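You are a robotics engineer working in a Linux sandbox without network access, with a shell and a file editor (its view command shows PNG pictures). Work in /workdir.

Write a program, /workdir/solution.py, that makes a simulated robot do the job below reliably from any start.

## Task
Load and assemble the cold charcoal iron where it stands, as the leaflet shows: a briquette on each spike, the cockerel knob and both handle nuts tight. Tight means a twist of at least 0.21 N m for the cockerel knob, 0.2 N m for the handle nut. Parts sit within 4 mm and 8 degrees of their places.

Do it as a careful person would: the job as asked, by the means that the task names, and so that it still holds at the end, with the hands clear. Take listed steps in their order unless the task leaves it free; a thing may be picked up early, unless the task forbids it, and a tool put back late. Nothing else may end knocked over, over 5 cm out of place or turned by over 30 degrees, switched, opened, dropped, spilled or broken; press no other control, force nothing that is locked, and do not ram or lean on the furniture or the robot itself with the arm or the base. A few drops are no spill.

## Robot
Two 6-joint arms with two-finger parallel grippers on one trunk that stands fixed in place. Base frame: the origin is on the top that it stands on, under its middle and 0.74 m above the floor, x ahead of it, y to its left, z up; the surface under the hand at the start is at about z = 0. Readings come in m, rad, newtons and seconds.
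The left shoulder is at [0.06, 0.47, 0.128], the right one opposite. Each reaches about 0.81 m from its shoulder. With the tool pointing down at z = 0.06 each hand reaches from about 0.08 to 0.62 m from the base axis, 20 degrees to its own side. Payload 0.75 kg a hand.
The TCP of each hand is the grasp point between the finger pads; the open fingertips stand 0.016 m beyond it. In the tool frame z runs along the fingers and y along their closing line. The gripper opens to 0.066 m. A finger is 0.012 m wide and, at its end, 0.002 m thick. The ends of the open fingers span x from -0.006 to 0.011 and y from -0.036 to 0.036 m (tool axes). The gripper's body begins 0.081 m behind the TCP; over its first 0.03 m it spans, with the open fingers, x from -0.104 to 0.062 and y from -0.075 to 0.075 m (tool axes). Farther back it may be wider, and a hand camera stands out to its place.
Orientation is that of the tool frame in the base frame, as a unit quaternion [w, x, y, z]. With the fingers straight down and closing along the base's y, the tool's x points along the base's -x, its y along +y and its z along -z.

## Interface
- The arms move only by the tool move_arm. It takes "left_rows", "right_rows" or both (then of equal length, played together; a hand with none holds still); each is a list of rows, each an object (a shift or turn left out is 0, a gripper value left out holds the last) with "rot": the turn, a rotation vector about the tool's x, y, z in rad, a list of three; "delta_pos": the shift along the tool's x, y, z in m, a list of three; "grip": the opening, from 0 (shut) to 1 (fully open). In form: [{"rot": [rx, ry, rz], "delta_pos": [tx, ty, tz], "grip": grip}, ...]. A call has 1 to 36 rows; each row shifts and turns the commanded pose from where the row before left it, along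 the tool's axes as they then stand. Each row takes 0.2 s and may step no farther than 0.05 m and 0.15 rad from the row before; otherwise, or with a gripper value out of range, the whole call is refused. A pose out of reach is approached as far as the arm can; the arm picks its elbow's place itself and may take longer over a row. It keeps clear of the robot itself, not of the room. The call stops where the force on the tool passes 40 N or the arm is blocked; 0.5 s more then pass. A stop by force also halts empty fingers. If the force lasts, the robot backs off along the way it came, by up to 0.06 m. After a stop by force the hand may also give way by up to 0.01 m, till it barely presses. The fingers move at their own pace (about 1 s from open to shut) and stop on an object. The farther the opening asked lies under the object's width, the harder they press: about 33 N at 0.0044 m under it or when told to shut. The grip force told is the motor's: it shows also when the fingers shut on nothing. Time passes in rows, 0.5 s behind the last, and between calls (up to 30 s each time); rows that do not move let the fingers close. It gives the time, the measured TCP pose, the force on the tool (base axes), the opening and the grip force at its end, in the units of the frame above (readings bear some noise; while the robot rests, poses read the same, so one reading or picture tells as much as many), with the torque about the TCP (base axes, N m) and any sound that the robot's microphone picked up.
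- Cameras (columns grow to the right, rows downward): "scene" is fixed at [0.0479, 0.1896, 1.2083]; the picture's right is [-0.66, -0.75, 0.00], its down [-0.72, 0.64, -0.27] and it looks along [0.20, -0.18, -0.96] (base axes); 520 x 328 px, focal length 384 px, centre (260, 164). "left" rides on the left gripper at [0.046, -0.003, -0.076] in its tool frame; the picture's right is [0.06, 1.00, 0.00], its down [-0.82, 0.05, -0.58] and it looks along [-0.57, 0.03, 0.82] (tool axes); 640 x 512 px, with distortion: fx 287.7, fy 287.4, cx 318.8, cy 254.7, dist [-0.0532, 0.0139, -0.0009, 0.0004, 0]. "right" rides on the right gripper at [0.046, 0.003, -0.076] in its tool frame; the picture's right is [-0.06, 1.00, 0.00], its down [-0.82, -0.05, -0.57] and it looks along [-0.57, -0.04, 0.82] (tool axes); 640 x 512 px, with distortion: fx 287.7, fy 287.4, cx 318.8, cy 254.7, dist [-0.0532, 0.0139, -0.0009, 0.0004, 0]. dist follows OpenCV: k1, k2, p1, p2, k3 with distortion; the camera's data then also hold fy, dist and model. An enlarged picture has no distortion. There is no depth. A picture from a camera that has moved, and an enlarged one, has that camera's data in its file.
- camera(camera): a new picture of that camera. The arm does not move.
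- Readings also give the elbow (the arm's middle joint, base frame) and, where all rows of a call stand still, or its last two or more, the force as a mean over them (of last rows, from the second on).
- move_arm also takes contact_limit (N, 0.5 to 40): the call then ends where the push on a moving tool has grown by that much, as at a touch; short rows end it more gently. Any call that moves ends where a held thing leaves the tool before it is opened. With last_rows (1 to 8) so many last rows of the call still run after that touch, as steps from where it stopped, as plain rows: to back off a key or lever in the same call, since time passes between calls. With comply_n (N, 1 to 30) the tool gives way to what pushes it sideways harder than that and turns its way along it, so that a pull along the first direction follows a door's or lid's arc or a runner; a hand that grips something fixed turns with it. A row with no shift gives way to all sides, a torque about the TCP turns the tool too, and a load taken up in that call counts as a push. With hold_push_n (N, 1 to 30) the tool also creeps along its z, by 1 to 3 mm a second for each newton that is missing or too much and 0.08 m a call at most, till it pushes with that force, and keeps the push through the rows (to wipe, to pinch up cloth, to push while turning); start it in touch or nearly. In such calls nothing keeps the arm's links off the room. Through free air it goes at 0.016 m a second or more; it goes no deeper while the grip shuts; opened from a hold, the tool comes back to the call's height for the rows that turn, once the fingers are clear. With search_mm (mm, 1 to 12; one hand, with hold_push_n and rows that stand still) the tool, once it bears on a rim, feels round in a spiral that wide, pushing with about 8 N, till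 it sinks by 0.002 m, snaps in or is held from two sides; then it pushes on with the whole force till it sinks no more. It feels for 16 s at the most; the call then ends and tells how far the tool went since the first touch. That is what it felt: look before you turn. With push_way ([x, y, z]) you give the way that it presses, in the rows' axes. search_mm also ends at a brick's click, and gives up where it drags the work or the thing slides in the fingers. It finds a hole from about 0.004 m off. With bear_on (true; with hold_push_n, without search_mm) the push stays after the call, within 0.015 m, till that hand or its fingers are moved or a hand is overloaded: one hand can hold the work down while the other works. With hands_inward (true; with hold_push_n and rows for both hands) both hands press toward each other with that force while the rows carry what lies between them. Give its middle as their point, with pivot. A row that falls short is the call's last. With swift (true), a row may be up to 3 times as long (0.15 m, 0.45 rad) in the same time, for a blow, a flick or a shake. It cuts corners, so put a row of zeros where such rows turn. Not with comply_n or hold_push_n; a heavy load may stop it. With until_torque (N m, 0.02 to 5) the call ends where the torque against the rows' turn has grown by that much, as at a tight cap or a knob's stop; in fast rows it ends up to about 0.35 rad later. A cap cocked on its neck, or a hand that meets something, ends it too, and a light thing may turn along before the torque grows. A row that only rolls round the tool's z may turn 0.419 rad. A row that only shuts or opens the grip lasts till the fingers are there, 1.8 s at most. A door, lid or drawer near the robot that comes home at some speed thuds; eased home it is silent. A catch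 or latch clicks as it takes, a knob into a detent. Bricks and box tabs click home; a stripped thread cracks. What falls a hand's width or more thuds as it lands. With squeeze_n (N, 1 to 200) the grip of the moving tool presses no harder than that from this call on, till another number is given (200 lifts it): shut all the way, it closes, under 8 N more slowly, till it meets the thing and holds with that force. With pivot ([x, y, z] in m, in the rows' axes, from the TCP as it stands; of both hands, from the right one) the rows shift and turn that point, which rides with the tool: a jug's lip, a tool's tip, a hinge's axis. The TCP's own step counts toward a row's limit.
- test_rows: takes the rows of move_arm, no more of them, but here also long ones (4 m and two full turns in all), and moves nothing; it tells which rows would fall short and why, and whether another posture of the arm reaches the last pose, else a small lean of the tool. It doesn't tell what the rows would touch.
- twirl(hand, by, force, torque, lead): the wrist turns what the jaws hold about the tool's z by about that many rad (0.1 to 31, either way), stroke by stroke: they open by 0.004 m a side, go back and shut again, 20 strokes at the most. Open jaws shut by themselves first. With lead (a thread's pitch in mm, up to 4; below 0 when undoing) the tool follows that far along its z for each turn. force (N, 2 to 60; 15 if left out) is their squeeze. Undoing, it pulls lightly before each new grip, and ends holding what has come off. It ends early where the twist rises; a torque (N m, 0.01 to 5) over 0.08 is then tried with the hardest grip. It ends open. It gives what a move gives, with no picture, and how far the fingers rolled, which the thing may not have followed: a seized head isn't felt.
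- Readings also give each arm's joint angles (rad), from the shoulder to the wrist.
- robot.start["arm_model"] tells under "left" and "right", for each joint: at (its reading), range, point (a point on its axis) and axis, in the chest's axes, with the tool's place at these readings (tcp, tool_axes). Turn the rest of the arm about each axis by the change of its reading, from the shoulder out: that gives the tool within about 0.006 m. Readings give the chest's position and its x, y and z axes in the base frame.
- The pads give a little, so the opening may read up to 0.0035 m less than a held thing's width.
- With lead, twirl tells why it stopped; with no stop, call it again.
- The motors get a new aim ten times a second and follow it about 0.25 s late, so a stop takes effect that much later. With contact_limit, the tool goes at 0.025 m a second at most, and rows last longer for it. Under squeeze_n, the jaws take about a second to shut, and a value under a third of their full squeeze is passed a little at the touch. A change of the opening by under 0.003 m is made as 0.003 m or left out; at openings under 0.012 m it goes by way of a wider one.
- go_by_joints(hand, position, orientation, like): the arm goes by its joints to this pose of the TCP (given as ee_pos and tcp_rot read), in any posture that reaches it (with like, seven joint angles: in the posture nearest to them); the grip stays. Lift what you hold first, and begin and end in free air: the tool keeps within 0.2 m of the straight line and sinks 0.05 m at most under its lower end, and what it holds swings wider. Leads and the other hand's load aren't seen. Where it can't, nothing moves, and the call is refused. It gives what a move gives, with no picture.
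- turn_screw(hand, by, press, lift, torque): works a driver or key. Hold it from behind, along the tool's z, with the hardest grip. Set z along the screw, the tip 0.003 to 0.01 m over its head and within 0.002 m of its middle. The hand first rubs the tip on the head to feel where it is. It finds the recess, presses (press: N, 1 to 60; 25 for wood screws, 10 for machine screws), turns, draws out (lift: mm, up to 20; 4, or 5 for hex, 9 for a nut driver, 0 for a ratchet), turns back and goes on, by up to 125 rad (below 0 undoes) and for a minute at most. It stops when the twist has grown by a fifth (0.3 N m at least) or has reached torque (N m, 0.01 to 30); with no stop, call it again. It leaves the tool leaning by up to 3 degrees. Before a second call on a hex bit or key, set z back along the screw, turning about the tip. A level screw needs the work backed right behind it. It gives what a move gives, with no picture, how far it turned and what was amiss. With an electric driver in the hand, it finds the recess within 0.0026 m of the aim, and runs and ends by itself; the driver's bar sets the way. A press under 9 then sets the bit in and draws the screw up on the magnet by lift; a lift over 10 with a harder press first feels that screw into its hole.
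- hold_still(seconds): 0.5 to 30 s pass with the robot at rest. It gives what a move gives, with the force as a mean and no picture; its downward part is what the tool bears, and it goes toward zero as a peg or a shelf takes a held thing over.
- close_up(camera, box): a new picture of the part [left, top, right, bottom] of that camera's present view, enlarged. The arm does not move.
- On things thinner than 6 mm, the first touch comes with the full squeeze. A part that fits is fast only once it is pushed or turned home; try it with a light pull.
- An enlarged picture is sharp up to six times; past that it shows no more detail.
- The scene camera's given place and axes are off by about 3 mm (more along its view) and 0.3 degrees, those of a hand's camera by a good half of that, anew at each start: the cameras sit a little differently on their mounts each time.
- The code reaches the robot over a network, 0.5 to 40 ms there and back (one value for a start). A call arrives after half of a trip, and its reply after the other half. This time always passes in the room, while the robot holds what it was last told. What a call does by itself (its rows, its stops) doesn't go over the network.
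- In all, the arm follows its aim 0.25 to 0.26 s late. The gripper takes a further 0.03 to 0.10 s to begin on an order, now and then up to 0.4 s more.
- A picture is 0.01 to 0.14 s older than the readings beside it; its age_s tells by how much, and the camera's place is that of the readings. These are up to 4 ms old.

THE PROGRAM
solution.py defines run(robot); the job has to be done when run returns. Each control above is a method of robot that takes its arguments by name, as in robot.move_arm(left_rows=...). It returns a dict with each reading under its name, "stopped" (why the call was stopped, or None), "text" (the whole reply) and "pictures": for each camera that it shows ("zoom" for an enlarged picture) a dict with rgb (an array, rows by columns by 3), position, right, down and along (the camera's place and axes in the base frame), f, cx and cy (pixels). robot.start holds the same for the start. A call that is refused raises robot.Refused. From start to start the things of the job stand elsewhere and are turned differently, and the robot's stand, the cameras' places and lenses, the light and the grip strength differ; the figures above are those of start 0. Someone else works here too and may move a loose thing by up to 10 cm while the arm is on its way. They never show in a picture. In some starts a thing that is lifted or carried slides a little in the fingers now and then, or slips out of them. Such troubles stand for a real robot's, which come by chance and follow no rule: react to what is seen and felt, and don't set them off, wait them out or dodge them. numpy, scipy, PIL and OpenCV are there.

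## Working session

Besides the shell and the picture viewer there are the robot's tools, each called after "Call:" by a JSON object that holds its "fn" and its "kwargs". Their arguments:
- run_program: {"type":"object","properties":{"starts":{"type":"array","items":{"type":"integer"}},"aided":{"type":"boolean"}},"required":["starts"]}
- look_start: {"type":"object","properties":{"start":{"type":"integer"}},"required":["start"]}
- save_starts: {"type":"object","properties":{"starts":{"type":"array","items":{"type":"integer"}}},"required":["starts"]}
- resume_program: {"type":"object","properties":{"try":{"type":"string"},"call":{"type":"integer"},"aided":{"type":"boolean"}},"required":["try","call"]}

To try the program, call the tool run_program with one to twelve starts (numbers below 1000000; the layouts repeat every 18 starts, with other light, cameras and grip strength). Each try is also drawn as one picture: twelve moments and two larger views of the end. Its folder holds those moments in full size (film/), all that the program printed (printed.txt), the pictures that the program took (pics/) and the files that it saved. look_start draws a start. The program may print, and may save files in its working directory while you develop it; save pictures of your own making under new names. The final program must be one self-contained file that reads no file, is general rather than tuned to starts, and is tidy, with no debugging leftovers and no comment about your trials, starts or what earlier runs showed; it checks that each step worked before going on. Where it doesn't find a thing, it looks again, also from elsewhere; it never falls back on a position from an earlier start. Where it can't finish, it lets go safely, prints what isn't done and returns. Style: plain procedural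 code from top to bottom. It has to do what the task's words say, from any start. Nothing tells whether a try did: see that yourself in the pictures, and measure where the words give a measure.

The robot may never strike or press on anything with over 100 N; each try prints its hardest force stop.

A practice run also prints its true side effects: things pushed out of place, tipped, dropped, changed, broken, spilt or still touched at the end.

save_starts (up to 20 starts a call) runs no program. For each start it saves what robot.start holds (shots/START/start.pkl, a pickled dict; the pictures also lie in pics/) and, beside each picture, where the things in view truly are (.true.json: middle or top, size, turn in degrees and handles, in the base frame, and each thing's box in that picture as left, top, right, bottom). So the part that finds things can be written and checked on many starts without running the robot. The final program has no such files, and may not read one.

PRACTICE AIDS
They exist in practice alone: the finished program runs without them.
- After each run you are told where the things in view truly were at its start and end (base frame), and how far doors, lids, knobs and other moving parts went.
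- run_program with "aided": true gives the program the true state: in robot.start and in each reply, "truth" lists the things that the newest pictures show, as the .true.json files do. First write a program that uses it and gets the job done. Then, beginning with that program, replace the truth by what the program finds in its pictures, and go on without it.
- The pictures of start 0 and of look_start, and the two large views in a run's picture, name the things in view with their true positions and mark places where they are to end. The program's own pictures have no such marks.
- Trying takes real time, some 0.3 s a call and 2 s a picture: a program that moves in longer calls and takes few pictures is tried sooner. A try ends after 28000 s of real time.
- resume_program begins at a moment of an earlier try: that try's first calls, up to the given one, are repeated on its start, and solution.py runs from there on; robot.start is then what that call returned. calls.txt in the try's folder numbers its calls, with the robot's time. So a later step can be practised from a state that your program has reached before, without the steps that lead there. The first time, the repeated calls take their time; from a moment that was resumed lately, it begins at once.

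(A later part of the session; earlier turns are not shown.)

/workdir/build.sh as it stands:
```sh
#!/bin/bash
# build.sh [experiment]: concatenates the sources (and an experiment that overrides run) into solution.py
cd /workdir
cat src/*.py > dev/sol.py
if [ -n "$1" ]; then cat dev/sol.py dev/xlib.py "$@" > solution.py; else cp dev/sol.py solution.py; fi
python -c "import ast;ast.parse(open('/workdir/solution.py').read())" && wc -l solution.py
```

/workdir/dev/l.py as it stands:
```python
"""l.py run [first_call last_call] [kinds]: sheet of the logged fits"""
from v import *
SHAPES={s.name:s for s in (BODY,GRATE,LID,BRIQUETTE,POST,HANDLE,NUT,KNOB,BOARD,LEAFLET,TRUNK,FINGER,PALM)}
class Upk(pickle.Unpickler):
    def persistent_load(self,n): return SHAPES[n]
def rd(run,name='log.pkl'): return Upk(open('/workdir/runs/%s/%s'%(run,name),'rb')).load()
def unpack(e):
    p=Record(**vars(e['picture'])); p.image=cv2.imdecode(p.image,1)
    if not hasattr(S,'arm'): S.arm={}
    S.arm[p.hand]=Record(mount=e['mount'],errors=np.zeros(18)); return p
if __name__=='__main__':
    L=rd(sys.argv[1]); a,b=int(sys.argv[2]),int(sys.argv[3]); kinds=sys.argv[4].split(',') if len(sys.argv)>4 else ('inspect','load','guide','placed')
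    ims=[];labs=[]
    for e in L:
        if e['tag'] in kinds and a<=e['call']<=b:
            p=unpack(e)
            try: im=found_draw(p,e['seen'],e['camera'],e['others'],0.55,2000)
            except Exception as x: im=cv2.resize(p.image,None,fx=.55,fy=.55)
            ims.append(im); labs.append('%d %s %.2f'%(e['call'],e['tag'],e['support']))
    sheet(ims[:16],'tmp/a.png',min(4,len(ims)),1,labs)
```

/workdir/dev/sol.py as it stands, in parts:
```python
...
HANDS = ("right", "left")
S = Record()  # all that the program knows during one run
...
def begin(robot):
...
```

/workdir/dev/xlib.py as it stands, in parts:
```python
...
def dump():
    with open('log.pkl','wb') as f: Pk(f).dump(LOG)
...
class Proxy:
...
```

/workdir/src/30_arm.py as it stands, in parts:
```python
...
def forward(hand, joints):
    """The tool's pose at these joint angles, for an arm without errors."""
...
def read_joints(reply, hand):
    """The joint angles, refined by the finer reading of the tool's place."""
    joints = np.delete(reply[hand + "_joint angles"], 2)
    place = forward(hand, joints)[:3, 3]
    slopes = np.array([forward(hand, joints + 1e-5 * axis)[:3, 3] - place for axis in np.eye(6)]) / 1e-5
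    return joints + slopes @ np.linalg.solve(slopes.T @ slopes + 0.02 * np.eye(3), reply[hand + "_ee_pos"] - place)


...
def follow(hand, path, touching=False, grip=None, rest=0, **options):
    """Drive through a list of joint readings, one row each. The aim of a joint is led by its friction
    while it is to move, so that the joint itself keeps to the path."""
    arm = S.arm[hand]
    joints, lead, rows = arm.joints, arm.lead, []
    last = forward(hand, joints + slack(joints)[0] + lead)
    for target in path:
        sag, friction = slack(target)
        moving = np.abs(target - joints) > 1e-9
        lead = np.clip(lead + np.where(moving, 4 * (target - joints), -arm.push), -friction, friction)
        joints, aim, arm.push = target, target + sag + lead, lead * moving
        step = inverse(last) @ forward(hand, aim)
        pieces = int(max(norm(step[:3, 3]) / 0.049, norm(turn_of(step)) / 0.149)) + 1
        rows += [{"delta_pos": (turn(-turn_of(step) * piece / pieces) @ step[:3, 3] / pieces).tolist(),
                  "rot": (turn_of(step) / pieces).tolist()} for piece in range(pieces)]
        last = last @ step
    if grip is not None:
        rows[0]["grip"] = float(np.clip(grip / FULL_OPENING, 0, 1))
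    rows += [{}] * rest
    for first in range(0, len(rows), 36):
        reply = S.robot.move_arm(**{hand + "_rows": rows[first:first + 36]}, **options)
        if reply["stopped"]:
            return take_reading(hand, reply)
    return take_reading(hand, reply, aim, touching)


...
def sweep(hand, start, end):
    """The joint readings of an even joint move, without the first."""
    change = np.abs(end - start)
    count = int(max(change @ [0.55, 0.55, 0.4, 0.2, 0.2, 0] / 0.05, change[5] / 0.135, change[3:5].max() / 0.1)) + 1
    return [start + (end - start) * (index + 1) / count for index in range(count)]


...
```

```bash
cd /workdir && cat src/20_shapes.py
```

```text
# ---------------------------------------------------------------- shapes (their measures are in mm)

SMOOTH, SHARP, DARK_INSIDE = range(3)  # kinds of edges


def prism(outline, low, high):
    return np.array([(x, y, z) for x, y in outline for z in (low, high)], float)


def block(xs, ys, zs):
    return prism([(x, y) for x in xs for y in ys], *zs)


def circle(radius, centre=(0, 0), corners=24):
    angles = 2 * np.pi * (np.arange(corners) + 0.5) / corners
    return np.c_[np.cos(angles), np.sin(angles)] * radius * 2 / (1 + np.cos(np.pi / corners)) + centre


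def turned(profile, centre=(0, 0), corners=24):
    """A convex turned piece from its (radius, height) pairs."""
    return np.vstack([np.c_[circle(radius, centre, corners), np.full(corners, z)] for radius, z in profile])


def edge_samples(start, end, normal, other_normal, kind, spacing):
    """Rows of: point, direction, the normals of both faces, length, kind."""
    count = max(1, round(norm(end - start) / spacing))
    points = start + np.outer((np.arange(count) + 0.5) / count, end - start)
    rest = np.r_[unit(end - start), normal, other_normal, norm(end - start) / count * MM, kind]
    return np.c_[points * MM, np.tile(rest, (count, 1))]


def hull_edges(points, spacing):
    hull, rows = ConvexHull(points), []
    normals = hull.equations[:, :3]
    for face, corners in enumerate(hull.simplices):
        for corner, other in enumerate(hull.neighbors[face]):
            flatness = normals[face] @ normals[other]
            if other > face and flatness < 1 - 1e-7:
                start, end = points[np.delete(corners, corner)]
                rows.append(edge_samples(start, end, normals[face], normals[other], SHARP if flatness < 0.77 else SMOOTH, spacing))
    return np.vstack(rows)


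def rim(outline, height, facing=1, kind=DARK_INSIDE):
    """The edge of an opening in a level face; the outline runs anticlockwise."""
    points = np.c_[outline, np.full(len(outline), height)][::facing]
    return np.vstack([edge_samples(start, end, EZ * facing, EZ * facing, kind, 2.5)
                      for start, end in zip(points, np.roll(points, -1, axis=0))])


def convex(points):
    """A convex piece as the planes of its faces, more planes that bound its sharp corners, and a ball around it."""
    planes = ConvexHull(points).equations
    planes = planes[np.unique(planes[:, :3].round(4), axis=0, return_index=True)[1]]
    ways = np.vstack([np.c_[unit(circle(1, corners=12)), np.zeros(12)], EZ, -EZ])
    bounds = np.vstack([planes] + [np.c_[ways, -(points @ ways.T).max(0)]] * (len(planes) < 16))
    middle = (points.min(0) + points.max(0)) / 2
    return Record(planes=planes * [1, 1, 1, MM], bounds=bounds * [1, 1, 1, MM], middle=middle * MM,
                  radius=norm(points - middle).max() * MM, corners=points * MM)


def depth_outside(piece, points):
    return (points @ piece.bounds[:, :3].T + piece.bounds[:, 3]).max(-1)


def make_shape(name, colour, solids, rims=(), pieces=None, spacing=1.5):
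    """The solids and rims give the edges; the pieces (by default the solids) hide and block things."""
    hulls, edges = [convex(points) for points in solids], list(rims)
    for points, hull in zip(solids, hulls):
        samples = hull_edges(points, spacing)
        for other in hulls:
            samples = samples if other is hull else samples[depth_outside(other, samples[:, :3]) > 0.05 * MM]
        edges.append(samples)
    corners, edges = np.vstack(solids) * MM, np.vstack(edges)
    skin = np.vstack([corners, edges[:, :3]])
    return Record(name=name, colour=colour, pieces=[convex(points) for points in pieces] if pieces else hulls,
                  corners=corners, radius=norm(corners).max(), edges=edges,
                  middle=(corners.max(0) + corners.min(0)) / 2, half_size=np.ptp(corners, axis=0) / 2,
                  skin=skin[np.unique((skin / (2 * spacing * MM)).round(), axis=0, return_index=True)[1]])


def sole(heel, half_width, nose, nose_half_width):
    """An outline like the iron's. In all of its parts x runs from the lid's knob towards the tip."""
    along = np.linspace(0, 1, 11)
    side = np.c_[np.r_[heel, 25 + (nose - 25) * along],
                 np.r_[half_width, half_width - (half_width - nose_half_width) * along ** 2]]
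    return np.vstack([side * [1, -1], side[::-1]])


def pin(centre, radius, low, high, chamfer=1.3):
    return turned([(radius, low), (radius, high - chamfer), (radius - 0.9 * chamfer, high)], centre, 16)


OUTLINE = sole(-95, 54, 132, 3)
RIM_HEIGHT, FLOOR_HEIGHT, GRATE_TOP, LID_TOP, BOARD_HEIGHT = 66, 12, 9, 3, 8
PINS, STUD, RODS = [(-87, -30), (-87, 30)], (108, 0), [(-58, 0), (58, 0)]
SPIKES, GRATE_KNOB = [(x, y) for x in (-53.5, -11.5, 30.5) for y in (-23, 23)], (9.5, 0)


def body_shape():
    cavity = sole(-79, 48.9, 95, 27)
    pins = [pin(centre, 3.5, RIM_HEIGHT, 77) for centre in PINS] + [pin(STUD, 2.95, RIM_HEIGHT, 81)]
    walls = [prism([OUTLINE[k - 1], OUTLINE[k], cavity[k - 1], cavity[k]], 0, RIM_HEIGHT) for k in range(len(cavity))]
    shape = make_shape("body", "brass", [prism(OUTLINE, 0, RIM_HEIGHT)] + pins, [rim(cavity, RIM_HEIGHT)],
                       walls + pins + [prism(OUTLINE, 0, FLOOR_HEIGHT)], 3)
    shape.edges = shape.edges[shape.edges[:, 2] > 4 * MM]
    return shape


def grate_shape():
    plate = prism(sole(-77.5, 47.1, 81.5, 32.5), 6, GRATE_TOP)
    spikes = [pin(centre, 3, GRATE_TOP, 28, 2) for centre in SPIKES]
    knob = [turned([(4, GRATE_TOP), (4, 33)], GRATE_KNOB), turned([(4, 33), (7, 34), (7, 48.6), (5.7, 50)], GRATE_KNOB)]
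    holes = [(x, y) for x in (-68.5, -32.5, 9.5) for y in (-34, -12, 12, 34)] + [(51.5, -12), (51.5, 12)]
    return make_shape("grate", "black", [plate, turned([(2, 0), (2, 6)], corners=4)] + spikes + knob,
                      [rim(circle(4.4, centre, 12), GRATE_TOP, kind=SHARP) for centre in holes], spacing=2.5)


def lid_shape():
    rods = [pin(centre, 4, LID_TOP, 95) for centre in RODS]
    holes = [circle(4.5, centre) for centre in PINS] + [circle(4.1, STUD)]
    return make_shape("lid", "brass", [prism(OUTLINE, 0, LID_TOP), turned([(10, 9), (10, 21), (8, 23)])] + rods,
                      [rim(hole, LID_TOP, kind=SHARP) for hole in holes], spacing=3)


def briquette_shape():
    corners = [(14.2 * np.sin(k * 60 * DEG), 14.2 * np.cos(k * 60 * DEG)) for k in range(6)]
    return make_shape("briquette", "black", [prism(corners, -21, 21)], [rim(circle(4.5), 21 * up, up) for up in (1, -1)])


def post_shape():
    flanges = [turned([(11, 27.5 * up), (11, 24 * up), (10.6, 23.1 * up), (7.5, 20.5 * up)]) for up in (1, -1)]
    shaft = [turned([(7.5, -20.5), (7.5, 20.5)]), turned([(7.5, -7.4), (8.4, -4.4), (8.4, 4.4), (7.5, 7.4)])]
    return make_shape("post", "brass", flanges + shaft, [rim(circle(5.5), 27.5 * up, up, SHARP) for up in (1, -1)])


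def handle_shape():
    ends = [block((44 * way, 72 * way), (-13, 13), (-10, 10)) for way in (1, -1)]
    grip = turned([(11.6, -44), (13.5, -25), (13.9, 0), (13.5, 25), (11.6, 44)])[:, ::-1] * [1, 1, 0.72]
    return make_shape("handle", "wood", ends + [grip],
                      [rim(circle(5, centre), 10 * up, up) for centre in RODS for up in (1, -1)], spacing=2)


def nut_shape():
    return make_shape("nut", "brass", [turned([(12.9, -2.4), (12.9, 7.2), (12.2, 8)]), turned([(9, -8), (9, -2.4)])],
                      [rim(circle(4.5), 8 * up, up) for up in (1, -1)])


def knob_shape():
    base = turned([(12.2, -8), (12.9, -7), (12.9, 7.8), (11.4, 9.4)])
    outlines = [[(-3.6, 9.4), (3.7, 9.4), (2.6, 13.5), (-2.4, 13.5)],
                [(-2.4, 13.5), (2.6, 13.5), (9.2, 17.9), (10.7, 23.8), (-3.5, 23.8), (-12.6, 21.7), (-8.8, 16.2)],
                [(-12.6, 21.7), (-3.5, 23.8), (-6, 30.8), (-11, 33.9), (-13.8, 30)],
                [(3.3, 23.8), (10.7, 23.8), (11.2, 30), (11, 35.7), (6.8, 35.7)], [(11.2, 29.8), (14.1, 30.7), (11.1, 33)]]
    cockerel = [prism(outline, -2.6, 2.6)[:, [0, 2, 1]] for outline in outlines]
    return make_shape("knob", "brass", [base] + cockerel, [rim(circle(4.3), -8, -1, SHARP)])


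def finger_shape():
    blade = np.vstack([block((-5.5, 7.5), (0, 2), (16, 16)), block((-31, 24), (3, 22), (-50, -50))])
    return make_shape("finger", None, [blade, block((-31, 28), (3, 30), (-81, -50))])


def palm_shape():
    camera = prism([(63, -64), (29, -88), (42, -107), (76, -83)], -22, 22)[:, [0, 2, 1]]
    return make_shape("palm", None, [block((-32, 40), (-75, 75), (-111, -81)), block((-104, -32), (-28, 28), (-140, -81)),
                                     block((-35, 35), (-45, 45), (-235, -111)), camera], spacing=4)


def board_shape():
    pegs = [pin(centre, 3.5, 0, 14) for centre in ((5, 95), (65, 95))]
    return make_shape("board", None, [block((-380, 380), (-150, 150), (-BOARD_HEIGHT, 0))] + pegs, spacing=5)


def leaflet_shape():
    return make_shape("leaflet", None, [prism([(0, 0), (193, 0), (96, 265)], -210, 210)[:, [2, 0, 1]]], spacing=5)


def trunk_shape():
    mast = [turned([(55, 0), (55, 700)], corners=12)]
    seats = [turned(profile, (50, y), 12) for y in (-470, 470) for profile in ([(110, 0), (110, 30)], [(75, 0), (75, 170)])]
    return make_shape("trunk", None, mast + seats, spacing=8)


BODY, GRATE, LID, BRIQUETTE = body_shape(), grate_shape(), lid_shape(), briquette_shape()
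POST, HANDLE, NUT, KNOB = post_shape(), handle_shape(), nut_shape(), knob_shape()
FINGER, PALM, BOARD, LEAFLET, TRUNK = finger_shape(), palm_shape(), board_shape(), leaflet_shape(), trunk_shape()


def thing(shape, frame):
    return Record(shape=shape, frame=frame)


def fingers(tool, width):
    return [thing(FINGER, tool @ np.diag([1.0, way, 1, 1]) @ pose(EY * width / 2)) for way in (1, -1)]


def gap(movers, others, enough=40 * MM):
    """The least distance between two lists of things (a little under the true one, at most enough)."""
    places = np.array([other.frame[:3, 3] for other in others]).reshape(-1, 3)
    radii = np.array([other.shape.radius for other in others])
    for mover in movers:
        for index in np.flatnonzero(norm(places - mover.frame[:3, 3]) < mover.shape.radius + radii + enough):
            for one, two in ((mover, others[index]), (others[index], mover)):
                points = carry(inverse(two.frame) @ one.frame, one.shape.skin)
                points = points[(np.abs(points - two.shape.middle) < two.shape.half_size + max(enough, 0)).all(1)]
                for piece in two.shape.pieces if len(points) else ():
                    enough = min(enough, depth_outside(piece, points).min())
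        enough = min(enough, lowest(mover))
    return enough


def lowest(item):
    return (item.shape.corners @ item.frame[2, :3]).min() + item.frame[2, 3]
```

```bash
cd /workdir && export OMP_NUM_THREADS=1 OPENBLAS_NUM_THREADS=1 && python dev/l.py 022_start1 96 225
```

```text
(no output)
```

View /workdir/tmp/a.png

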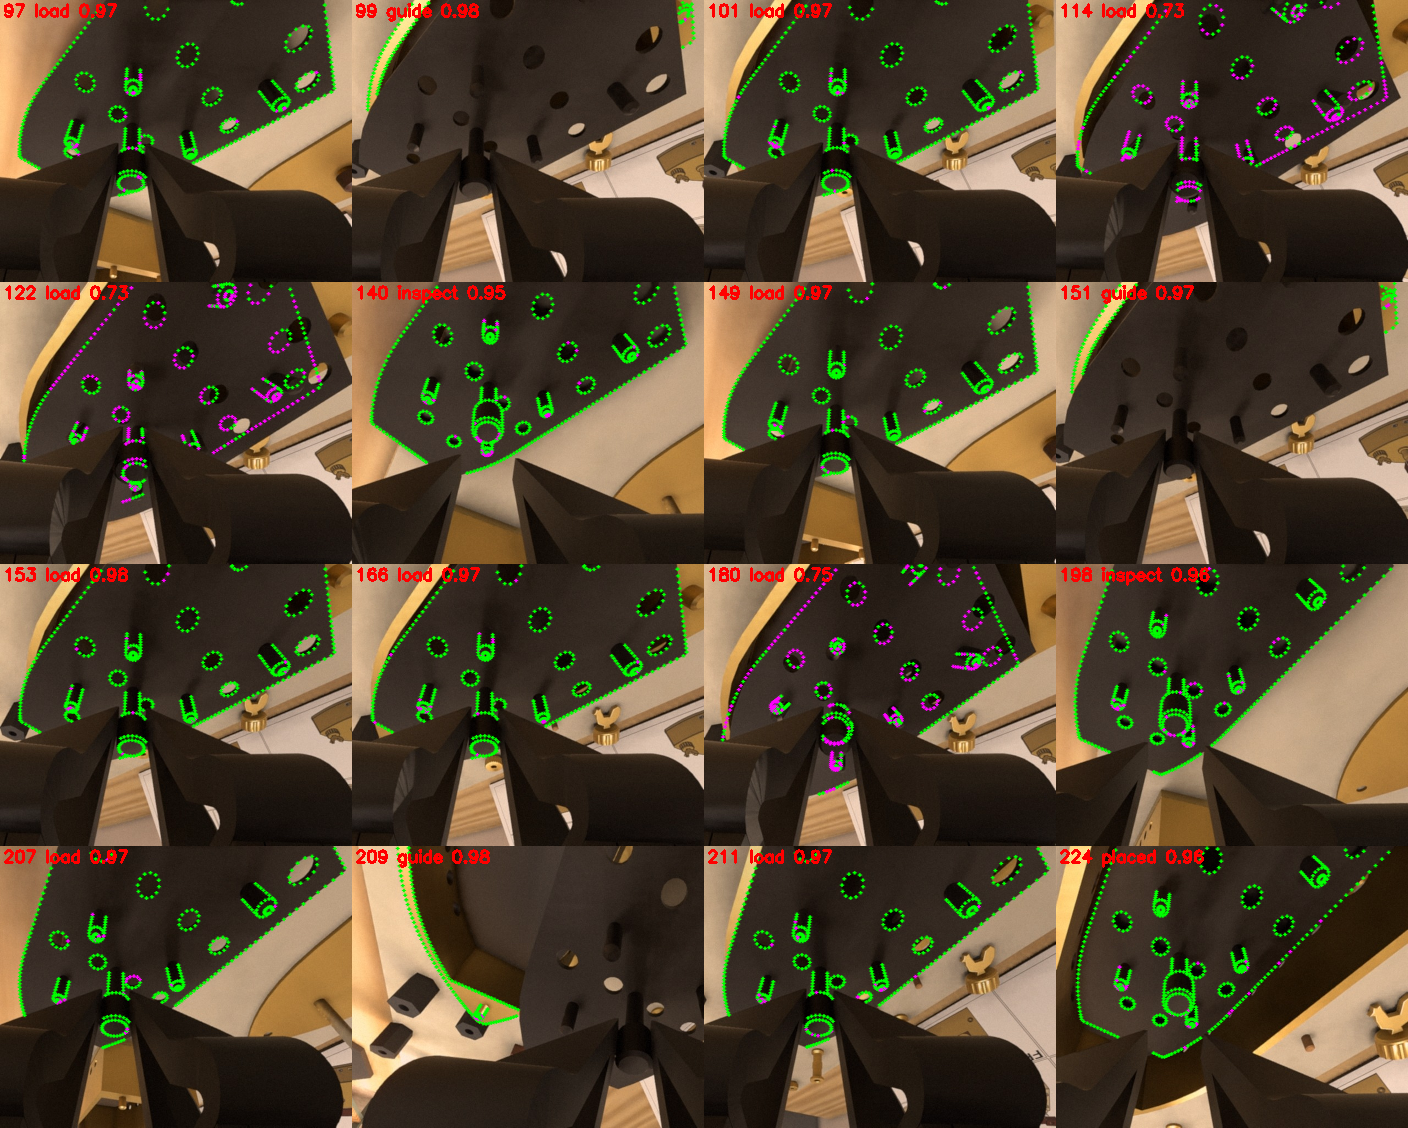

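```bash
cd /workdir && export OMP_NUM_THREADS=1 OPENBLAS_NUM_THREADS=1 && cat > dev/fl.py <<'E'
"""fl.py run first last: the follow log"""
from l import *
L=rd(sys.argv[1]); a,b=int(sys.argv[2]),int(sys.argv[3])
np.set_printoptions(precision=1,suppress=True,linewidth=200)
for e in L:
    if e['tag']=='follow' and a<=e['call']<=b:
        h=e['hand']; g=e['path'][-1]
        print(e['call'],len(e['path']),'T' if e['touching'] else ' ','want',(g-e['start'])*1000,'err',(e['end']-g)*1000,'tcp',(forward(h,e['end'])[:3,3]-forward(h,g)[:3,3])*1000,'F',np.array(e['force']), ('q',e['end'].round(2).tolist()) if e['call']==a else '')
E
python dev/fl.py 022_start1 102 112; echo; python dev/fl.py 022_start1 154 178;  echo; python dev/fl.py 022_start1 833 869
```

```text
102 2   want [ -5.4  22.7  -0.9  20.2   5.6 -12.6] err [ 3.8  5.   1.  -3.4  4.6  5.6] tcp [-1.8  0.3 -3.3] F [-6.  13.1 -5.3] ('q', [1.15, 0.67, 0.94, -0.15, 1.29, 0.34])
103 1   want [-2.9  0.   0.   1.2 -7.5 -5.1] err [-3.4  0.5 -6.3  4.   8.9  0.1] tcp [1.  1.  1.4] F [-4.4 11.5 -8.5] 
104 1   want [ 1.7  0.   0.   0.6 -3.3 -2.2] err [-1.4 -0.1 -2.7  1.5 -7.4 -2.8] tcp [ 1.2 -1.6  1.3] F [  5.  -12.5  -0.1] 
105 1   want [ 1.1  0.   0.  -0.9  9.5  3.5] err [-1.6  0.2  5.3  2.7 -2.3 -3.5] tcp [ 0.1  0.8 -1.9] F [ 0.3  1.5 -5.6] 
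106 1   want [ 0.7  0.   0.  -0.5 -2.4  1.8] err [ 0.1 -1.  -1.7 -4.6 -0.7  3.2] tcp [ 1.  -0.1  1.3] F [  5.6 -10.7  -0.5] 
107 1   want [ 1.7  0.   0.   0.3  2.3 -0.9] err [-1.4  0.2  0.2 -0.2 -2.1 -3.1] tcp [ 0.9  0.  -0.1] F [ 3.4 -6.8 -3.6] 
108 1   want [ 1.8  0.   0.  -0.9  2.   3.5] err [ 1.8 -0.1  0.   0.7  3.1  0.5] tcp [-1.3  0.  -0.1] F [ 0.4  0.3 -5.4] 
109 1   want [-2.2  0.   0.   0.4 -3.1 -1.5] err [ 2.4  0.1 -1.7 -0.3  8.3 -0.5] tcp [-1.6  0.6  0.2] F [-5.4 11.6 -8.9] 
110 1   want [-2.2  0.   0.  -0.1 -6.6  0.2] err [-2.7  0.3  0.7  1.1 -6.8 -2.2] tcp [ 1.7 -0.5 -0.1] F [  4.6 -10.4  -0.3] 
111 5 T want [ 0.  22.6  0.   0.   0.   0. ] err [ 0.6 -0.5 -2.3 -2.7 -0.8 -1. ] tcp [ 0.4 -0.6  1.2] F [-7.7 18.  -3.5] 
112 9 T want [   2.4    5.9  153.7   -6.4 -173.9   24.3] err [ 16.7 -17.1 -22.5  -2.5   8.6  -3.3] tcp [-6.3 -8.5 17.5] F [-3.3  0.4 18.4] 

154 3   want [ -2.3  13.2  25.4   3.3 -12.9  -2.6] err [ -1.4  -0.2 -11.    4.5   4.8   0.6] tcp [ 0.5 -1.1  3.6] F [ 0.2 -1.4  2.1] ('q', [1.15, 0.65, 0.95, -0.15, 1.26, 0.34])
155 1   want [  1.4  -8.7  28.3  -5.3 -23.6   1.6] err [-1.5  8.  -7.8  0.2  7.5  2.4] tcp [ 0.9  0.3 -2.3] F [  8.9 -21.9  -1. ] 
156 1   want [ 1.1  0.   0.   1.  -0.1 -3.7] err [-1.2 -0.2  6.1  3.  -9.8 -0.3] tcp [ 0.3 -0.5 -1.6] F [ 1.1 -0.8 -5. ] 
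157 1   want [ 1.6 -7.8  1.7 -4.2  2.4  1.6] err [ 1.6 -2.4  6.4 -2.4 -1.1  3.4] tcp [-0.9  0.8 -0.7] F [ 10.8 -23.4  -1.4] 
158 1   want [-1.   0.   0.   0.6 -4.8 -2.5] err [  1.4  -0.9   8.5   0.1 -13.3  -2.5] tcp [-0.6 -1.2 -1.8] F [  5.7 -15.7  -0.4] 
159 1   want [-1.1  0.   0.  -1.4  4.9  5. ] err [-1.7 -0.9  1.   1.5 -4.5 -3. ] tcp [ 0.9 -0.3  0.4] F [  5.5 -13.2  -3. ] 
160 1   want [ 1.4  0.   0.  -0.7  3.6  2.5] err [-1.5 -0.2 -0.6  0.6 10.   4.5] tcp [ 0.   2.  -0.2] F [ 0.3 -0.7 -5.8] 
161 1   want [ 0.5  0.   0.   1.9 -9.1 -7. ] err [-0.5 -0.1 -0.4  0.1  7.8  5. ] tcp [-0.2  1.5 -0.2] F [-1.7  6.8 -6.8] 
162 1   want [-0.1  0.   0.   1.5 -7.5 -5.7] err [  0.6  -0.4   0.9  -1.3 -10.5  -1.3] tcp [ 0.6 -1.8  0.5] F [  6.6 -15.7  -1. ] 
163 5 T want [ 0.  21.6  0.   0.   0.   0. ] err [ -0.4 -13.5   6.   -0.2  -6.5   0. ] tcp [ 0.2 -0.   6.1] F [ 1.1 -3.2  1.6] 
164 1 T want [ 0.  13.9  0.   0.   0.   0. ] err [  0.5 -13.    0.5  -1.8  -2.9   2. ] tcp [ 0.3 -0.6  7.6] F [ 0.8 -1.1  1.6] 
165 2   want [  0.3   4.5 -42.6   2.2  56.   -3. ] err [-0.5 -2.9  1.6  1.7  3.3  1. ] tcp [-0.4  0.9  0.9] F [-6.2 13.7 -7.2] 
167 1   want [ 0.2  4.  -0.3 -1.  -4.7 -1.5] err [-0.2 -3.  -3.   1.   4.4 -3.5] tcp [-0.1  0.2  2.5] F [-8.1 17.8 -6.6] 
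168 1   want [ 0.2  0.   0.  -0.8 -3.8  2.9] err [ 1.6  0.4  3.3 -6.3 -6.1  2.1] tcp [ 0.4 -0.4 -0.9] F [  7.6 -15.5   1. ] 
169 1   want [ 1.   0.   0.  -0.6  3.1  2.1] err [-0.5  0.1  0.6  0.4 -4.5 -2.1] tcp [ 0.4 -0.6 -0. ] F [  7.2 -15.6  -0.4] 
170 1   want [ 0.5  0.   0.  -0.6  3.9  2.4] err [ 0.9  0.2 -0.1  1.1  5.9 -2.4] tcp [-1.   0.7 -0.4] F [-1.8  4.2 -7.4] 
171 1   want [-1.1  0.   0.  -0.3 -5.6  0.9] err [ 1.4 -0.4 -0.1  0.3 -2.3 -0.9] tcp [-0.6 -0.8  0.4] F [ 4.1 -8.4 -0.8] 
172 1   want [-1.3  0.   0.  -0.5  2.2  1.9] err [ 1.6 -0.6  8.2 -3.5 -5.2  5.1] tcp [-0.6  0.4 -2.2] F [  7.3 -17.8   0.2] 
173 1   want [-0.7  0.   0.   1.  -2.4 -3.6] err [ 0.  -0.2 -2.9 -1.2  4.6  3.6] tcp [0.1 0.4 0.9] F [-4.7  9.5 -8.6] 
174 1   want [ 0.1  0.   0.   1.  -1.9 -3.8] err [-2.6 -0.  -0.2  2.5 -7.3 -6.2] tcp [ 1.4 -0.9  0.4] F [  5.6 -15.1  -1.7] 
175 1   want [ 2.3  0.   0.  -1.8  7.3  6.8] err [-3.2  0.  -0.   2.2  1.6  0.2] tcp [ 1.2  1.  -0.2] F [ 0.   0.6 -5.6] 
176 5 T want [ 0.  24.9  0.   0.   0.   0. ] err [ 0.7 -6.3  0.1 -5.4 -3.7  3. ] tcp [ 0.8 -0.5  4. ] F [ 1.  -3.   2.4] 
177 1 T want [ 0.  10.3  0.   0.   0.   0. ] err [-0.2 -8.4  0.9 -0.  -2.6  2. ] tcp [ 0.3 -0.4  4.7] F [-0.6  2.1  0.2] 
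178 9 T want [  -0.1   18.6  135.1    2.6 -164.1   11.3] err [ 13.5 -28.6 -18.5  -1.2  21.6   0.7] tcp [-5.8 -5.  22. ] F [-3.4  4.7 17.9] 

833 1   want [3.7 0.  0.  0.  0.3 3.7] err [-1.8 -0.5  0.3 -0.   0.4  1.3] tcp [0.7 0.6 0.2] F [ 2.4 -3.9  2.9] ('q', [1.06, 0.67, 0.74, -0.04, 1.74, 1.7])
834 1   want [ 1.8  0.   0.   0.  -0.7 -1.3] err [ 1.9  0.2 -0.3 -1.8  0.2  1.3] tcp [-0.6 -0.4  0. ] F [-1.7  4.9 -0.8] 
836 1 T want [  0.   0.   0.   0.   0. -35.] err [-0.5 -0.1  0.1  1.8  0.1 19. ] tcp [-0.1 -0.  -0. ] F [ 1.9 -5.4  2.4] 
837 1 T want [  0.5   0.1  -0.1  -1.8  -0.1 -39. ] err [ 0.6  3.  -5.3 -0.5  4.8 22. ] tcp [-0.2 -0.1  0. ] F [-10.6  20.2  -2.2] 
838 1 T want [ -0.6  -3.    5.3   0.5  -4.8 -42. ] err [ 0.3 -1.1  2.1  1.4 -0.4  5. ] tcp [-0.5  0.  -0.1] F [ 11.4 -21.4   8.1] 
839 1 T want [ -0.3   1.1  -2.1  -1.4   0.4 -40. ] err [ 2.4 -0.6  0.9 -2.2  0.2 22. ] tcp [-0.8 -0.2  0.1] F [-8.4 11.  -3.2] 
840 1 T want [ -2.4   0.6  -0.9   2.2  -0.2 -57. ] err [ 2.5 -1.   1.9 -0.2  1.7 16. ] tcp [-1.4 -0.1 -0. ] F [-3.8  5.7  0. ] 
841 1 T want [ -2.5   1.   -1.9   0.2  -1.7 -36. ] err [ 2.2 -1.   1.9  1.7  1.7 20. ] tcp [-1.6 -0.2 -0. ] F [-2.2  4.1  0.5] 
842 1 T want [ -2.2   1.   -1.9  -1.7  -1.7 -40. ] err [ 3.   4.7 -8.7  0.  11.5 22. ] tcp [-1.8 -0.1  0.1] F [-11.8  19.3  -0.7] 
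843 1 T want [ -3.   -4.7   8.7  -0.  -11.5 -42. ] err [ 3.6 -3.3  5.4  0.2 -1.  16. ] tcp [-2.1 -0.3  0.1] F [ 10.  -20.5   8.1] 
844 1 T want [ -3.6   3.3  -5.4  -0.2   1.  -36. ] err [ 4.3 -0.3 -0.1 -0.3  4.  20. ] tcp [-2.3 -0.4  0.2] F [-12.8  20.8  -4.9] 
845 1 T want [ -4.3   0.3   0.1   0.3  -4.  -40. ] err [ 4.5 -0.6  0.5 -0.2  3.8 27. ] tcp [-2.4 -0.4  0.2] F [-0.1 -1.7  4.2] 
846 1 T want [ -4.5   0.6  -0.5   0.2  -3.8 -47. ] err [ 3.2  2.1 -4.6  4.1  7.9 22. ] tcp [-2.6 -0.6  0.2] F [-15.2  25.5  -1.5] 
847 1 T want [ -3.2  -2.1   4.6  -4.1  -7.9 -42. ] err [ 4.1 -3.1  5.4  1.7 -0.1 25. ] tcp [-2.6 -0.4  0. ] F [-6.1  7.4 -0.1] 
848 1 T want [ -4.1   3.1  -5.4  -1.7   0.1 -45. ] err [ 4.2 -2.2  3.8  1.7  1.1 29. ] tcp [-2.7 -0.5  0. ] F [-13.9  22.1   0.2] 
849 1 T want [ -4.2   2.2  -3.8  -1.7  -1.1 -49. ] err [ 4.4  5.2 -9.   1.8 12.9 33. ] tcp [-2.8 -0.5 -0.1] F [-11.7  17.6  -0.2] 
850 1 T want [ -4.4  -5.2   9.   -1.8 -12.9 -53. ] err [ 5.6 -1.8  3.5 -0.5  2.5 31. ] tcp [-3.  -0.5 -0.1] F [  9.  -20.4   9.3] 
851 1 T want [ -5.6   1.8  -3.5   0.5  -2.5 -51. ] err [ 5.3 -1.9  3.4  0.1  2.5 33. ] tcp [-3.  -0.4  0. ] F [-12.6  18.1 -10.1] 
852 1 T want [ -5.3   1.9  -3.4  -0.1  -2.5 -53. ] err [ 5.4 -1.1  1.8  0.2  4.3 39. ] tcp [-3.1 -0.4  0. ] F [-13.2  21.   -1.8] 
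853 1 T want [ -5.4   1.1  -1.8  -0.2  -4.3 -59. ] err [ 6.2 -1.4  3.1 -0.3  3.8 40. ] tcp [-3.4 -0.5 -0.2] F [ 0.3 -3.7  9.1] 
854 1 T want [ -6.2   1.4  -3.1   0.3  -3.8 -60. ] err [ 6.8  4.  -6.5 -0.  13.9 15. ] tcp [-3.9 -0.4 -0.2] F [-13.   21.5  -0.6] 
855 1 T want [ -6.8  -4.    6.5   0.  -13.9 -50. ] err [ 6.3 -6.8 11.7  1.7 -1.5 25. ] tcp [-4.  -0.3  0.1] F [  7.5 -17.   11.4] 
856 1 T want [ -6.3   6.8 -11.7  -1.7   1.5 -45. ] err [ 6.3 -5.8 10.   1.7 -0.2 36. ] tcp [-4.  -0.3  0.1] F [-9.  15.5  1.3] 
857 1 T want [ -6.3   5.8 -10.   -1.7   0.2 -56. ] err [ 7.1 -5.9 10.2  2.   4.2  9. ] tcp [-4.9  0.3  0.1] F [-7.9 14.   2. ] 
858 1 T want [ -7.1   5.9 -10.2  -2.   -4.2 -44. ] err [ 7.7 -4.2  7.2  1.5  7.4 18. ] tcp [-5.1  0.2  0.1] F [-8.6 13.2  5. ] 
859 1 T want [ -7.7   4.2  -7.2  -1.5  -7.4 -38. ] err [ 8.   0.8 -1.7  1.6 16.4 10. ] tcp [-5.4  0.3  0.1] F [-15.8  27.    0.5] 
860 1 T want [ -8.   -0.8   1.7  -1.6 -16.4 -45. ] err [ 8.1  1.8 -4.   1.7 19.5 21. ] tcp [-5.6  0.5  0.2] F [-3.3  4.6  9.2] 
861 1 T want [ -8.1  -1.8   4.   -1.7 -19.5 -56. ] err [ 8.3 -2.1  3.2  1.8 14.3 26. ] tcp [-5.8  0.7  0.2] F [-0.6 -2.4  8.4] 
862 1 T want [ -8.3   2.1  -3.2  -1.8 -14.3 -46. ] err [ 8.5 -1.2  1.5  1.5 16.  30. ] tcp [-5.8  0.7  0.2] F [-7.5 11.4  3.6] 
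863 1 T want [ -8.5   1.2  -1.5  -1.5 -16.  -50. ] err [ 9.3 -0.9  1.2 -0.3 16.8 28. ] tcp [-6.   0.7  0.2] F [-14.4  19.8   1.9] 
864 1 T want [ -9.3   0.9  -1.2   0.3 -16.8 -48. ] err [ 8.  -0.8  1.8  3.7 18.1 18. ] tcp [-6.2  1.  -0.1] F [-7.9 12.6  6.8] 
865 1 T want [ -8.    0.8  -1.8  -3.7 -18.1 -38. ] err [ 8.   1.2 -1.7  3.6 21.2 26. ] tcp [-6.2  1.  -0.1] F [-17.   29.1  -0.2] 
866 1 T want [ -8.   -1.2   1.7  -3.6 -21.2 -46. ] err [ 8.   1.3 -1.6  3.7 21.2 35. ] tcp [-6.2  1.  -0.2] F [-3.3  2.1  9.6] 
867 1 T want [ -8.   -1.3   1.6  -3.7 -21.2 -55. ] err [ 9.   1.2 -1.6  1.6 21.3 40. ] tcp [-6.3  1.  -0.1] F [-5.   2.5  6.2] 
868 1 T want [ -9.   -1.2   1.6  -1.6 -21.3 -60. ] err [ 8.6 -3.1  5.2  4.8 17.7 23. ] tcp [-6.9  1.2  0.1] F [-0.5  1.6 -0.3] 
```

```bash
cd /workdir && export OMP_NUM_THREADS=1 OPENBLAS_NUM_THREADS=1 && ls runs | tr '\n' ' ' && cat > dev/fr.py <<'E'
"""fr.py runs: overshoot per joint (in the direction of the last motion) for free moves"""
from l import *
np.set_printoptions(precision=1,suppress=True,linewidth=200)
for run in sys.argv[1:]:
    L=rd(run)
    for h in HANDS:
        E=[e for e in L if e['tag']=='follow' and e['hand']==h and not e['touching'] and not e['stopped']]
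        for name,sel in (('long',lambda e:len(e['path'])>1),('one',lambda e:len(e['path'])==1)):
            out=[];sd=[];mid=[]
            for j in range(6):
                v=[];m=[]
                for e in E:
                    if not sel(e): continue
                    P=np.vstack([e['start'],e['path']]); d=P[-1,j]-P[-2,j]
                    if abs(d)>(0.004 if name=='long' else 0.001): v.append((e['end'][j]-P[-1,j])*np.sign(d)*1000); m.append(np.sign(d))
                v=np.array(v); m=np.array(m)
                a,b=(np.median(v[m>0]),np.median(v[m<0])) if (m>0).any() and (m<0).any() else (np.nan,np.nan)
                out.append((a+b)/2); mid.append((a-b)/2); sd.append(np.std(v) if len(v) else np.nan)
            print(run,h[0],name,'n',sum(sel(e) for e in E),'over',np.array(out),'mid',np.array(mid),'sd',np.array(sd))
E
python dev/fr.py 022_start1 022_start2 021_start0 018_start0 013_start0 013_start3 2>&1 | cut -c1-200
```

```text
002_start1 003_start4 004_start0 005_start0 006_start0 006_start15 006_start16 006_start17 006_start6 007_start0 007_start4 008_start0 008_start9 009_start4 010_start0 011_start0 012_start0 012_start10 012_start12 012_start14 012_start3 012_start4 012_start6 012_start8 013_start0 013_start3 014_start0 015_start0 016_start0 017_start0 018_start0 019_start0 020_start0 021_start0 022_start0 022_start1 022_start2 022_start1 r long n 143 over [ 1.3 -0.8 -1.  -2.5 -1.1 -0.1] mid [1.4 1.  0.9 0.5 0.4 0.7] sd [3.5 6.9 7.4 3.1 5.2 6.2]
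022_start1 r one n 147 over [-0.7 -1.2 -0.6  1.  -0.6 -0.3] mid [-0.   1.5  1.2  0.7 -0.5 -1. ] sd [1.9 3.2 4.4 3.3 4.1 4.5]
022_start1 l long n 92 over [ 0.3 -2.4 -2.6 -1.6 -1.8 -0.1] mid [ 0.2  1.6  1.3 -0.6 -0.  -0.5] sd [5.6 7.2 9.3 4.5 6.9 6.6]
022_start1 l one n 107 over [-1.3 -0.9  0.3  0.1 -0.3 -0.1] mid [ 0.1  0.4 -2.1 -0.1 -0.9  0.1] sd [2.  5.2 8.7 3.5 5.6 4. ]
022_start2 r long n 148 over [ 0.1 -1.2 -0.8 -3.  -1.7 -1. ] mid [ 0.9  1.5  0.9  0.1 -0.8 -0.3] sd [4.6 6.4 8.2 4.8 6.  5.4]
022_start2 r one n 137 over [-0.8 -0.7 -0.9 -0.7 -0.7 -1. ] mid [-0.3  1.2  0.6 -0.6 -0.8 -0.2] sd [1.2 4.6 5.6 3.  4.  2.9]
022_start2 l long n 65 over [ 0.4 -4.7 -0.9 -3.  -2.1 -0.3] mid [ 0.4  0.5  2.5  1.4 -0.6  0.8] sd [4.5 7.  9.5 6.4 5.3 6. ]
022_start2 l one n 65 over [-1.  -0.5  1.8  0.9 -1.  -0.3] mid [ 0.3  1.4  2.1  0.1 -0.5  0.8] sd [1.3 3.6 9.6 4.  5.8 3.5]
021_start0 r long n 44 over [ 3.8 -0.3 -2.6  nan  1.3 -1.2] mid [-1.6  0.7  1.3  nan  0.5 -2.1] sd [ 4.1  9.  12.1  6.1 10.4 12.3]
021_start0 r one n 55 over [-1.   0.4 -2.1  0.2 -1.3 -0.2] mid [ 0.2  3.   2.   0.4 -1.5 -0.2] sd [4.3 4.8 3.7 3.9 4.9 4.4]
021_start0 l long n 19 over [  nan  -5.9  -6.2   nan  -4.2 -10. ] mid [ nan  2.7  1.9  nan -0.8  7.4] sd [7.6 5.9 9.9 nan 4.8 6.2]
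021_start0 l one n 24 over [-0.7 -3.8  nan -1.8 -2.3  1.4] mid [-0.5  0.6  nan  1.4 -0.2  4.3] sd [1.4 4.1 2.7 2.2 5.3 5.5]
018_start0 r long n 53 over [ nan -1.1 -3.1  0.7 -1.2 -0.9] mid [ nan  1.5  0.1  0.4  1.3 -0.8] sd [0.  5.  8.1 1.7 5.2 6. ]
018_start0 r one n 42 over [-1.3 -2.  -3.5 -1.4 -2.5  0.1] mid [-0.1 -0.3  1.1  0.1 -0.7 -2.4] sd [3.3 2.9 5.  2.7 4.4 4.1]
018_start0 l long n 1 over [nan nan nan nan nan nan] mid [nan nan nan nan nan nan] sd [0. 0. 0. 0. 0. 0.]
018_start0 l one n 0 over [nan nan nan nan nan nan] mid [nan nan nan nan nan nan] sd [nan nan nan nan nan nan]
013_start0 r long n 0 over [nan nan nan nan nan nan] mid [nan nan nan nan nan nan] sd [nan nan nan nan nan nan]
013_start0 r one n 0 over [nan nan nan nan nan nan] mid [nan nan nan nan nan nan] sd [nan nan nan nan nan nan]
013_start0 l long n 0 over [nan nan nan nan nan nan] mid [nan nan nan nan nan nan] sd [nan nan nan nan nan nan]
013_start0 l one n 0 over [nan nan nan nan nan nan] mid [nan nan nan nan nan nan] sd [nan nan nan nan nan nan]
013_start3 r long n 0 over [nan nan nan nan nan nan] mid [nan nan nan nan nan nan] sd [nan nan nan nan nan nan]
013_start3 r one n 0 over [nan nan nan nan nan nan] mid [nan nan nan nan nan nan] sd [nan nan nan nan nan nan]
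013_start3 l long n 0 over [nan nan nan nan nan nan] mid [nan nan nan nan nan nan] sd [nan nan nan nan nan nan]
013_start3 l one n 0 over [nan nan nan nan nan nan] mid [nan nan nan nan nan nan] sd [nan nan nan nan nan nan]
```

```bash
cd /workdir && export OMP_NUM_THREADS=1 OPENBLAS_NUM_THREADS=1 && sed -i 's/        last = last @ step/        last = forward(hand, aim)/' src/30_arm.py && cat > dev/x10.py <<'E'
def run(robot):
    begin(robot); S.robot=Proxy(robot); h='left'
    np.set_printoptions(precision=1, suppress=True, linewidth=200)
    q=np.array([1.15,0.55,0.98,-0.15,1.29,0.34])
    follow(h,sweep(h,S.arm[h].joints,q),rest=3)
    out=[]
    def do(row,tag):
        r=robot.move_arm(left_rows=[row]); j=read_joints(r,h)
        out.append(dict(tag=tag,row=row,q=j,raw=r['left_joint angles'],pos=r['left_ee_pos'],rot=r['left_tcp_rot'],F=r['left_wrist_force'],M=r['left_wrist_torque']))
    for k in range(6): do({},'still')
    for k in range(12): do({'rot':[0,0,0.002]},'roll+')
    for k in range(12): do({'rot':[0,0,-0.002]},'roll-')
    for k in range(12): do({'rot':[0,0.002,0]},'pitch+')
    for k in range(12): do({'rot':[0,-0.002,0]},'pitch-')
    for k in range(12): do({'delta_pos':[0.0003,0,0]},'x+')
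    for k in range(12): do({'delta_pos':[-0.0003,0,0]},'x-')
    pickle.dump(out,open('out.pkl','wb'))
E
./build.sh dev/x10.py
```

```text
1998 solution.py
```

Call:
{"fn": "run_program", "kwargs": {"starts": [1]}}

```text
start 1: the program ran to its end; ended at 61 s after 79 calls; force stops 0; side effects: none; picture: runs/023_start1/film.png
truly, at the start (base frame, m): fire grate middle [0.24, 0.187, 0.033], turned -107.0 degrees; charcoal briquette middle [0.25, -0.225, 0.029], turned -90.0 degrees; charcoal briquette middle [0.146, -0.295, 0.021], turned 136.0 degrees; charcoal briquette middle [0.22, -0.331, 0.029], turned -7.0 degrees; charcoal briquette middle [0.31, -0.225, 0.029], turned -90.0 degrees; charcoal briquette middle [0.314, -0.394, 0.029], turned 105.0 degrees; charcoal briquette middle [0.263, -0.39, 0.029], turned -35.0 degrees; iron lid middle [0.432, 0.211, 0.056], turned -90.0 degrees; handle post middle [0.495, -0.11, 0.036], turned -65.0 degrees; handle post middle [0.449, -0.247, 0.036], turned -105.0 degrees; wooden handle middle [0.372, -0.341, 0.018], turned 92.0 degrees; cockerel knob middle [0.488, -0.008, 0.018], turned -114.0 degrees; handle nut middle [0.467, -0.159, 0.016], turned -93.0 degrees; handle nut middle [0.475, -0.389, 0.016], turned 77.0 degrees; charcoal iron body middle [0.325, -0.058, 0.049], turned -90.0 degrees; beige work board middle [0.36, -0.05, 0.011], turned -90.0 degrees
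truly, at the end (base frame, m): fire grate middle [0.24, 0.187, 0.033], turned -107.0 degrees; charcoal briquette middle [0.25, -0.225, 0.029], turned -90.0 degrees; charcoal briquette middle [0.146, -0.295, 0.021], turned 136.0 degrees; charcoal briquette middle [0.22, -0.331, 0.029], turned -7.0 degrees; charcoal briquette middle [0.31, -0.225, 0.029], turned -90.0 degrees; charcoal briquette middle [0.314, -0.394, 0.029], turned 105.0 degrees; charcoal briquette middle [0.263, -0.39, 0.029], turned -35.0 degrees; iron lid middle [0.432, 0.211, 0.056], turned -90.0 degrees; handle post middle [0.495, -0.11, 0.036], turned -65.0 degrees; handle post middle [0.449, -0.247, 0.036], turned -105.0 degrees; wooden handle middle [0.372, -0.341, 0.018], turned 92.0 degrees; cockerel knob middle [0.488, -0.008, 0.018], turned -114.0 degrees; handle nut middle [0.475, -0.389, 0.016], turned 77.0 degrees; charcoal iron body middle [0.325, -0.058, 0.049], turned -90.0 degrees; beige work board middle [0.36, -0.05, 0.011], turned -90.0 degrees; leaflet middle [0.629, -0.014, 0.133], turned -90.0 degrees
```

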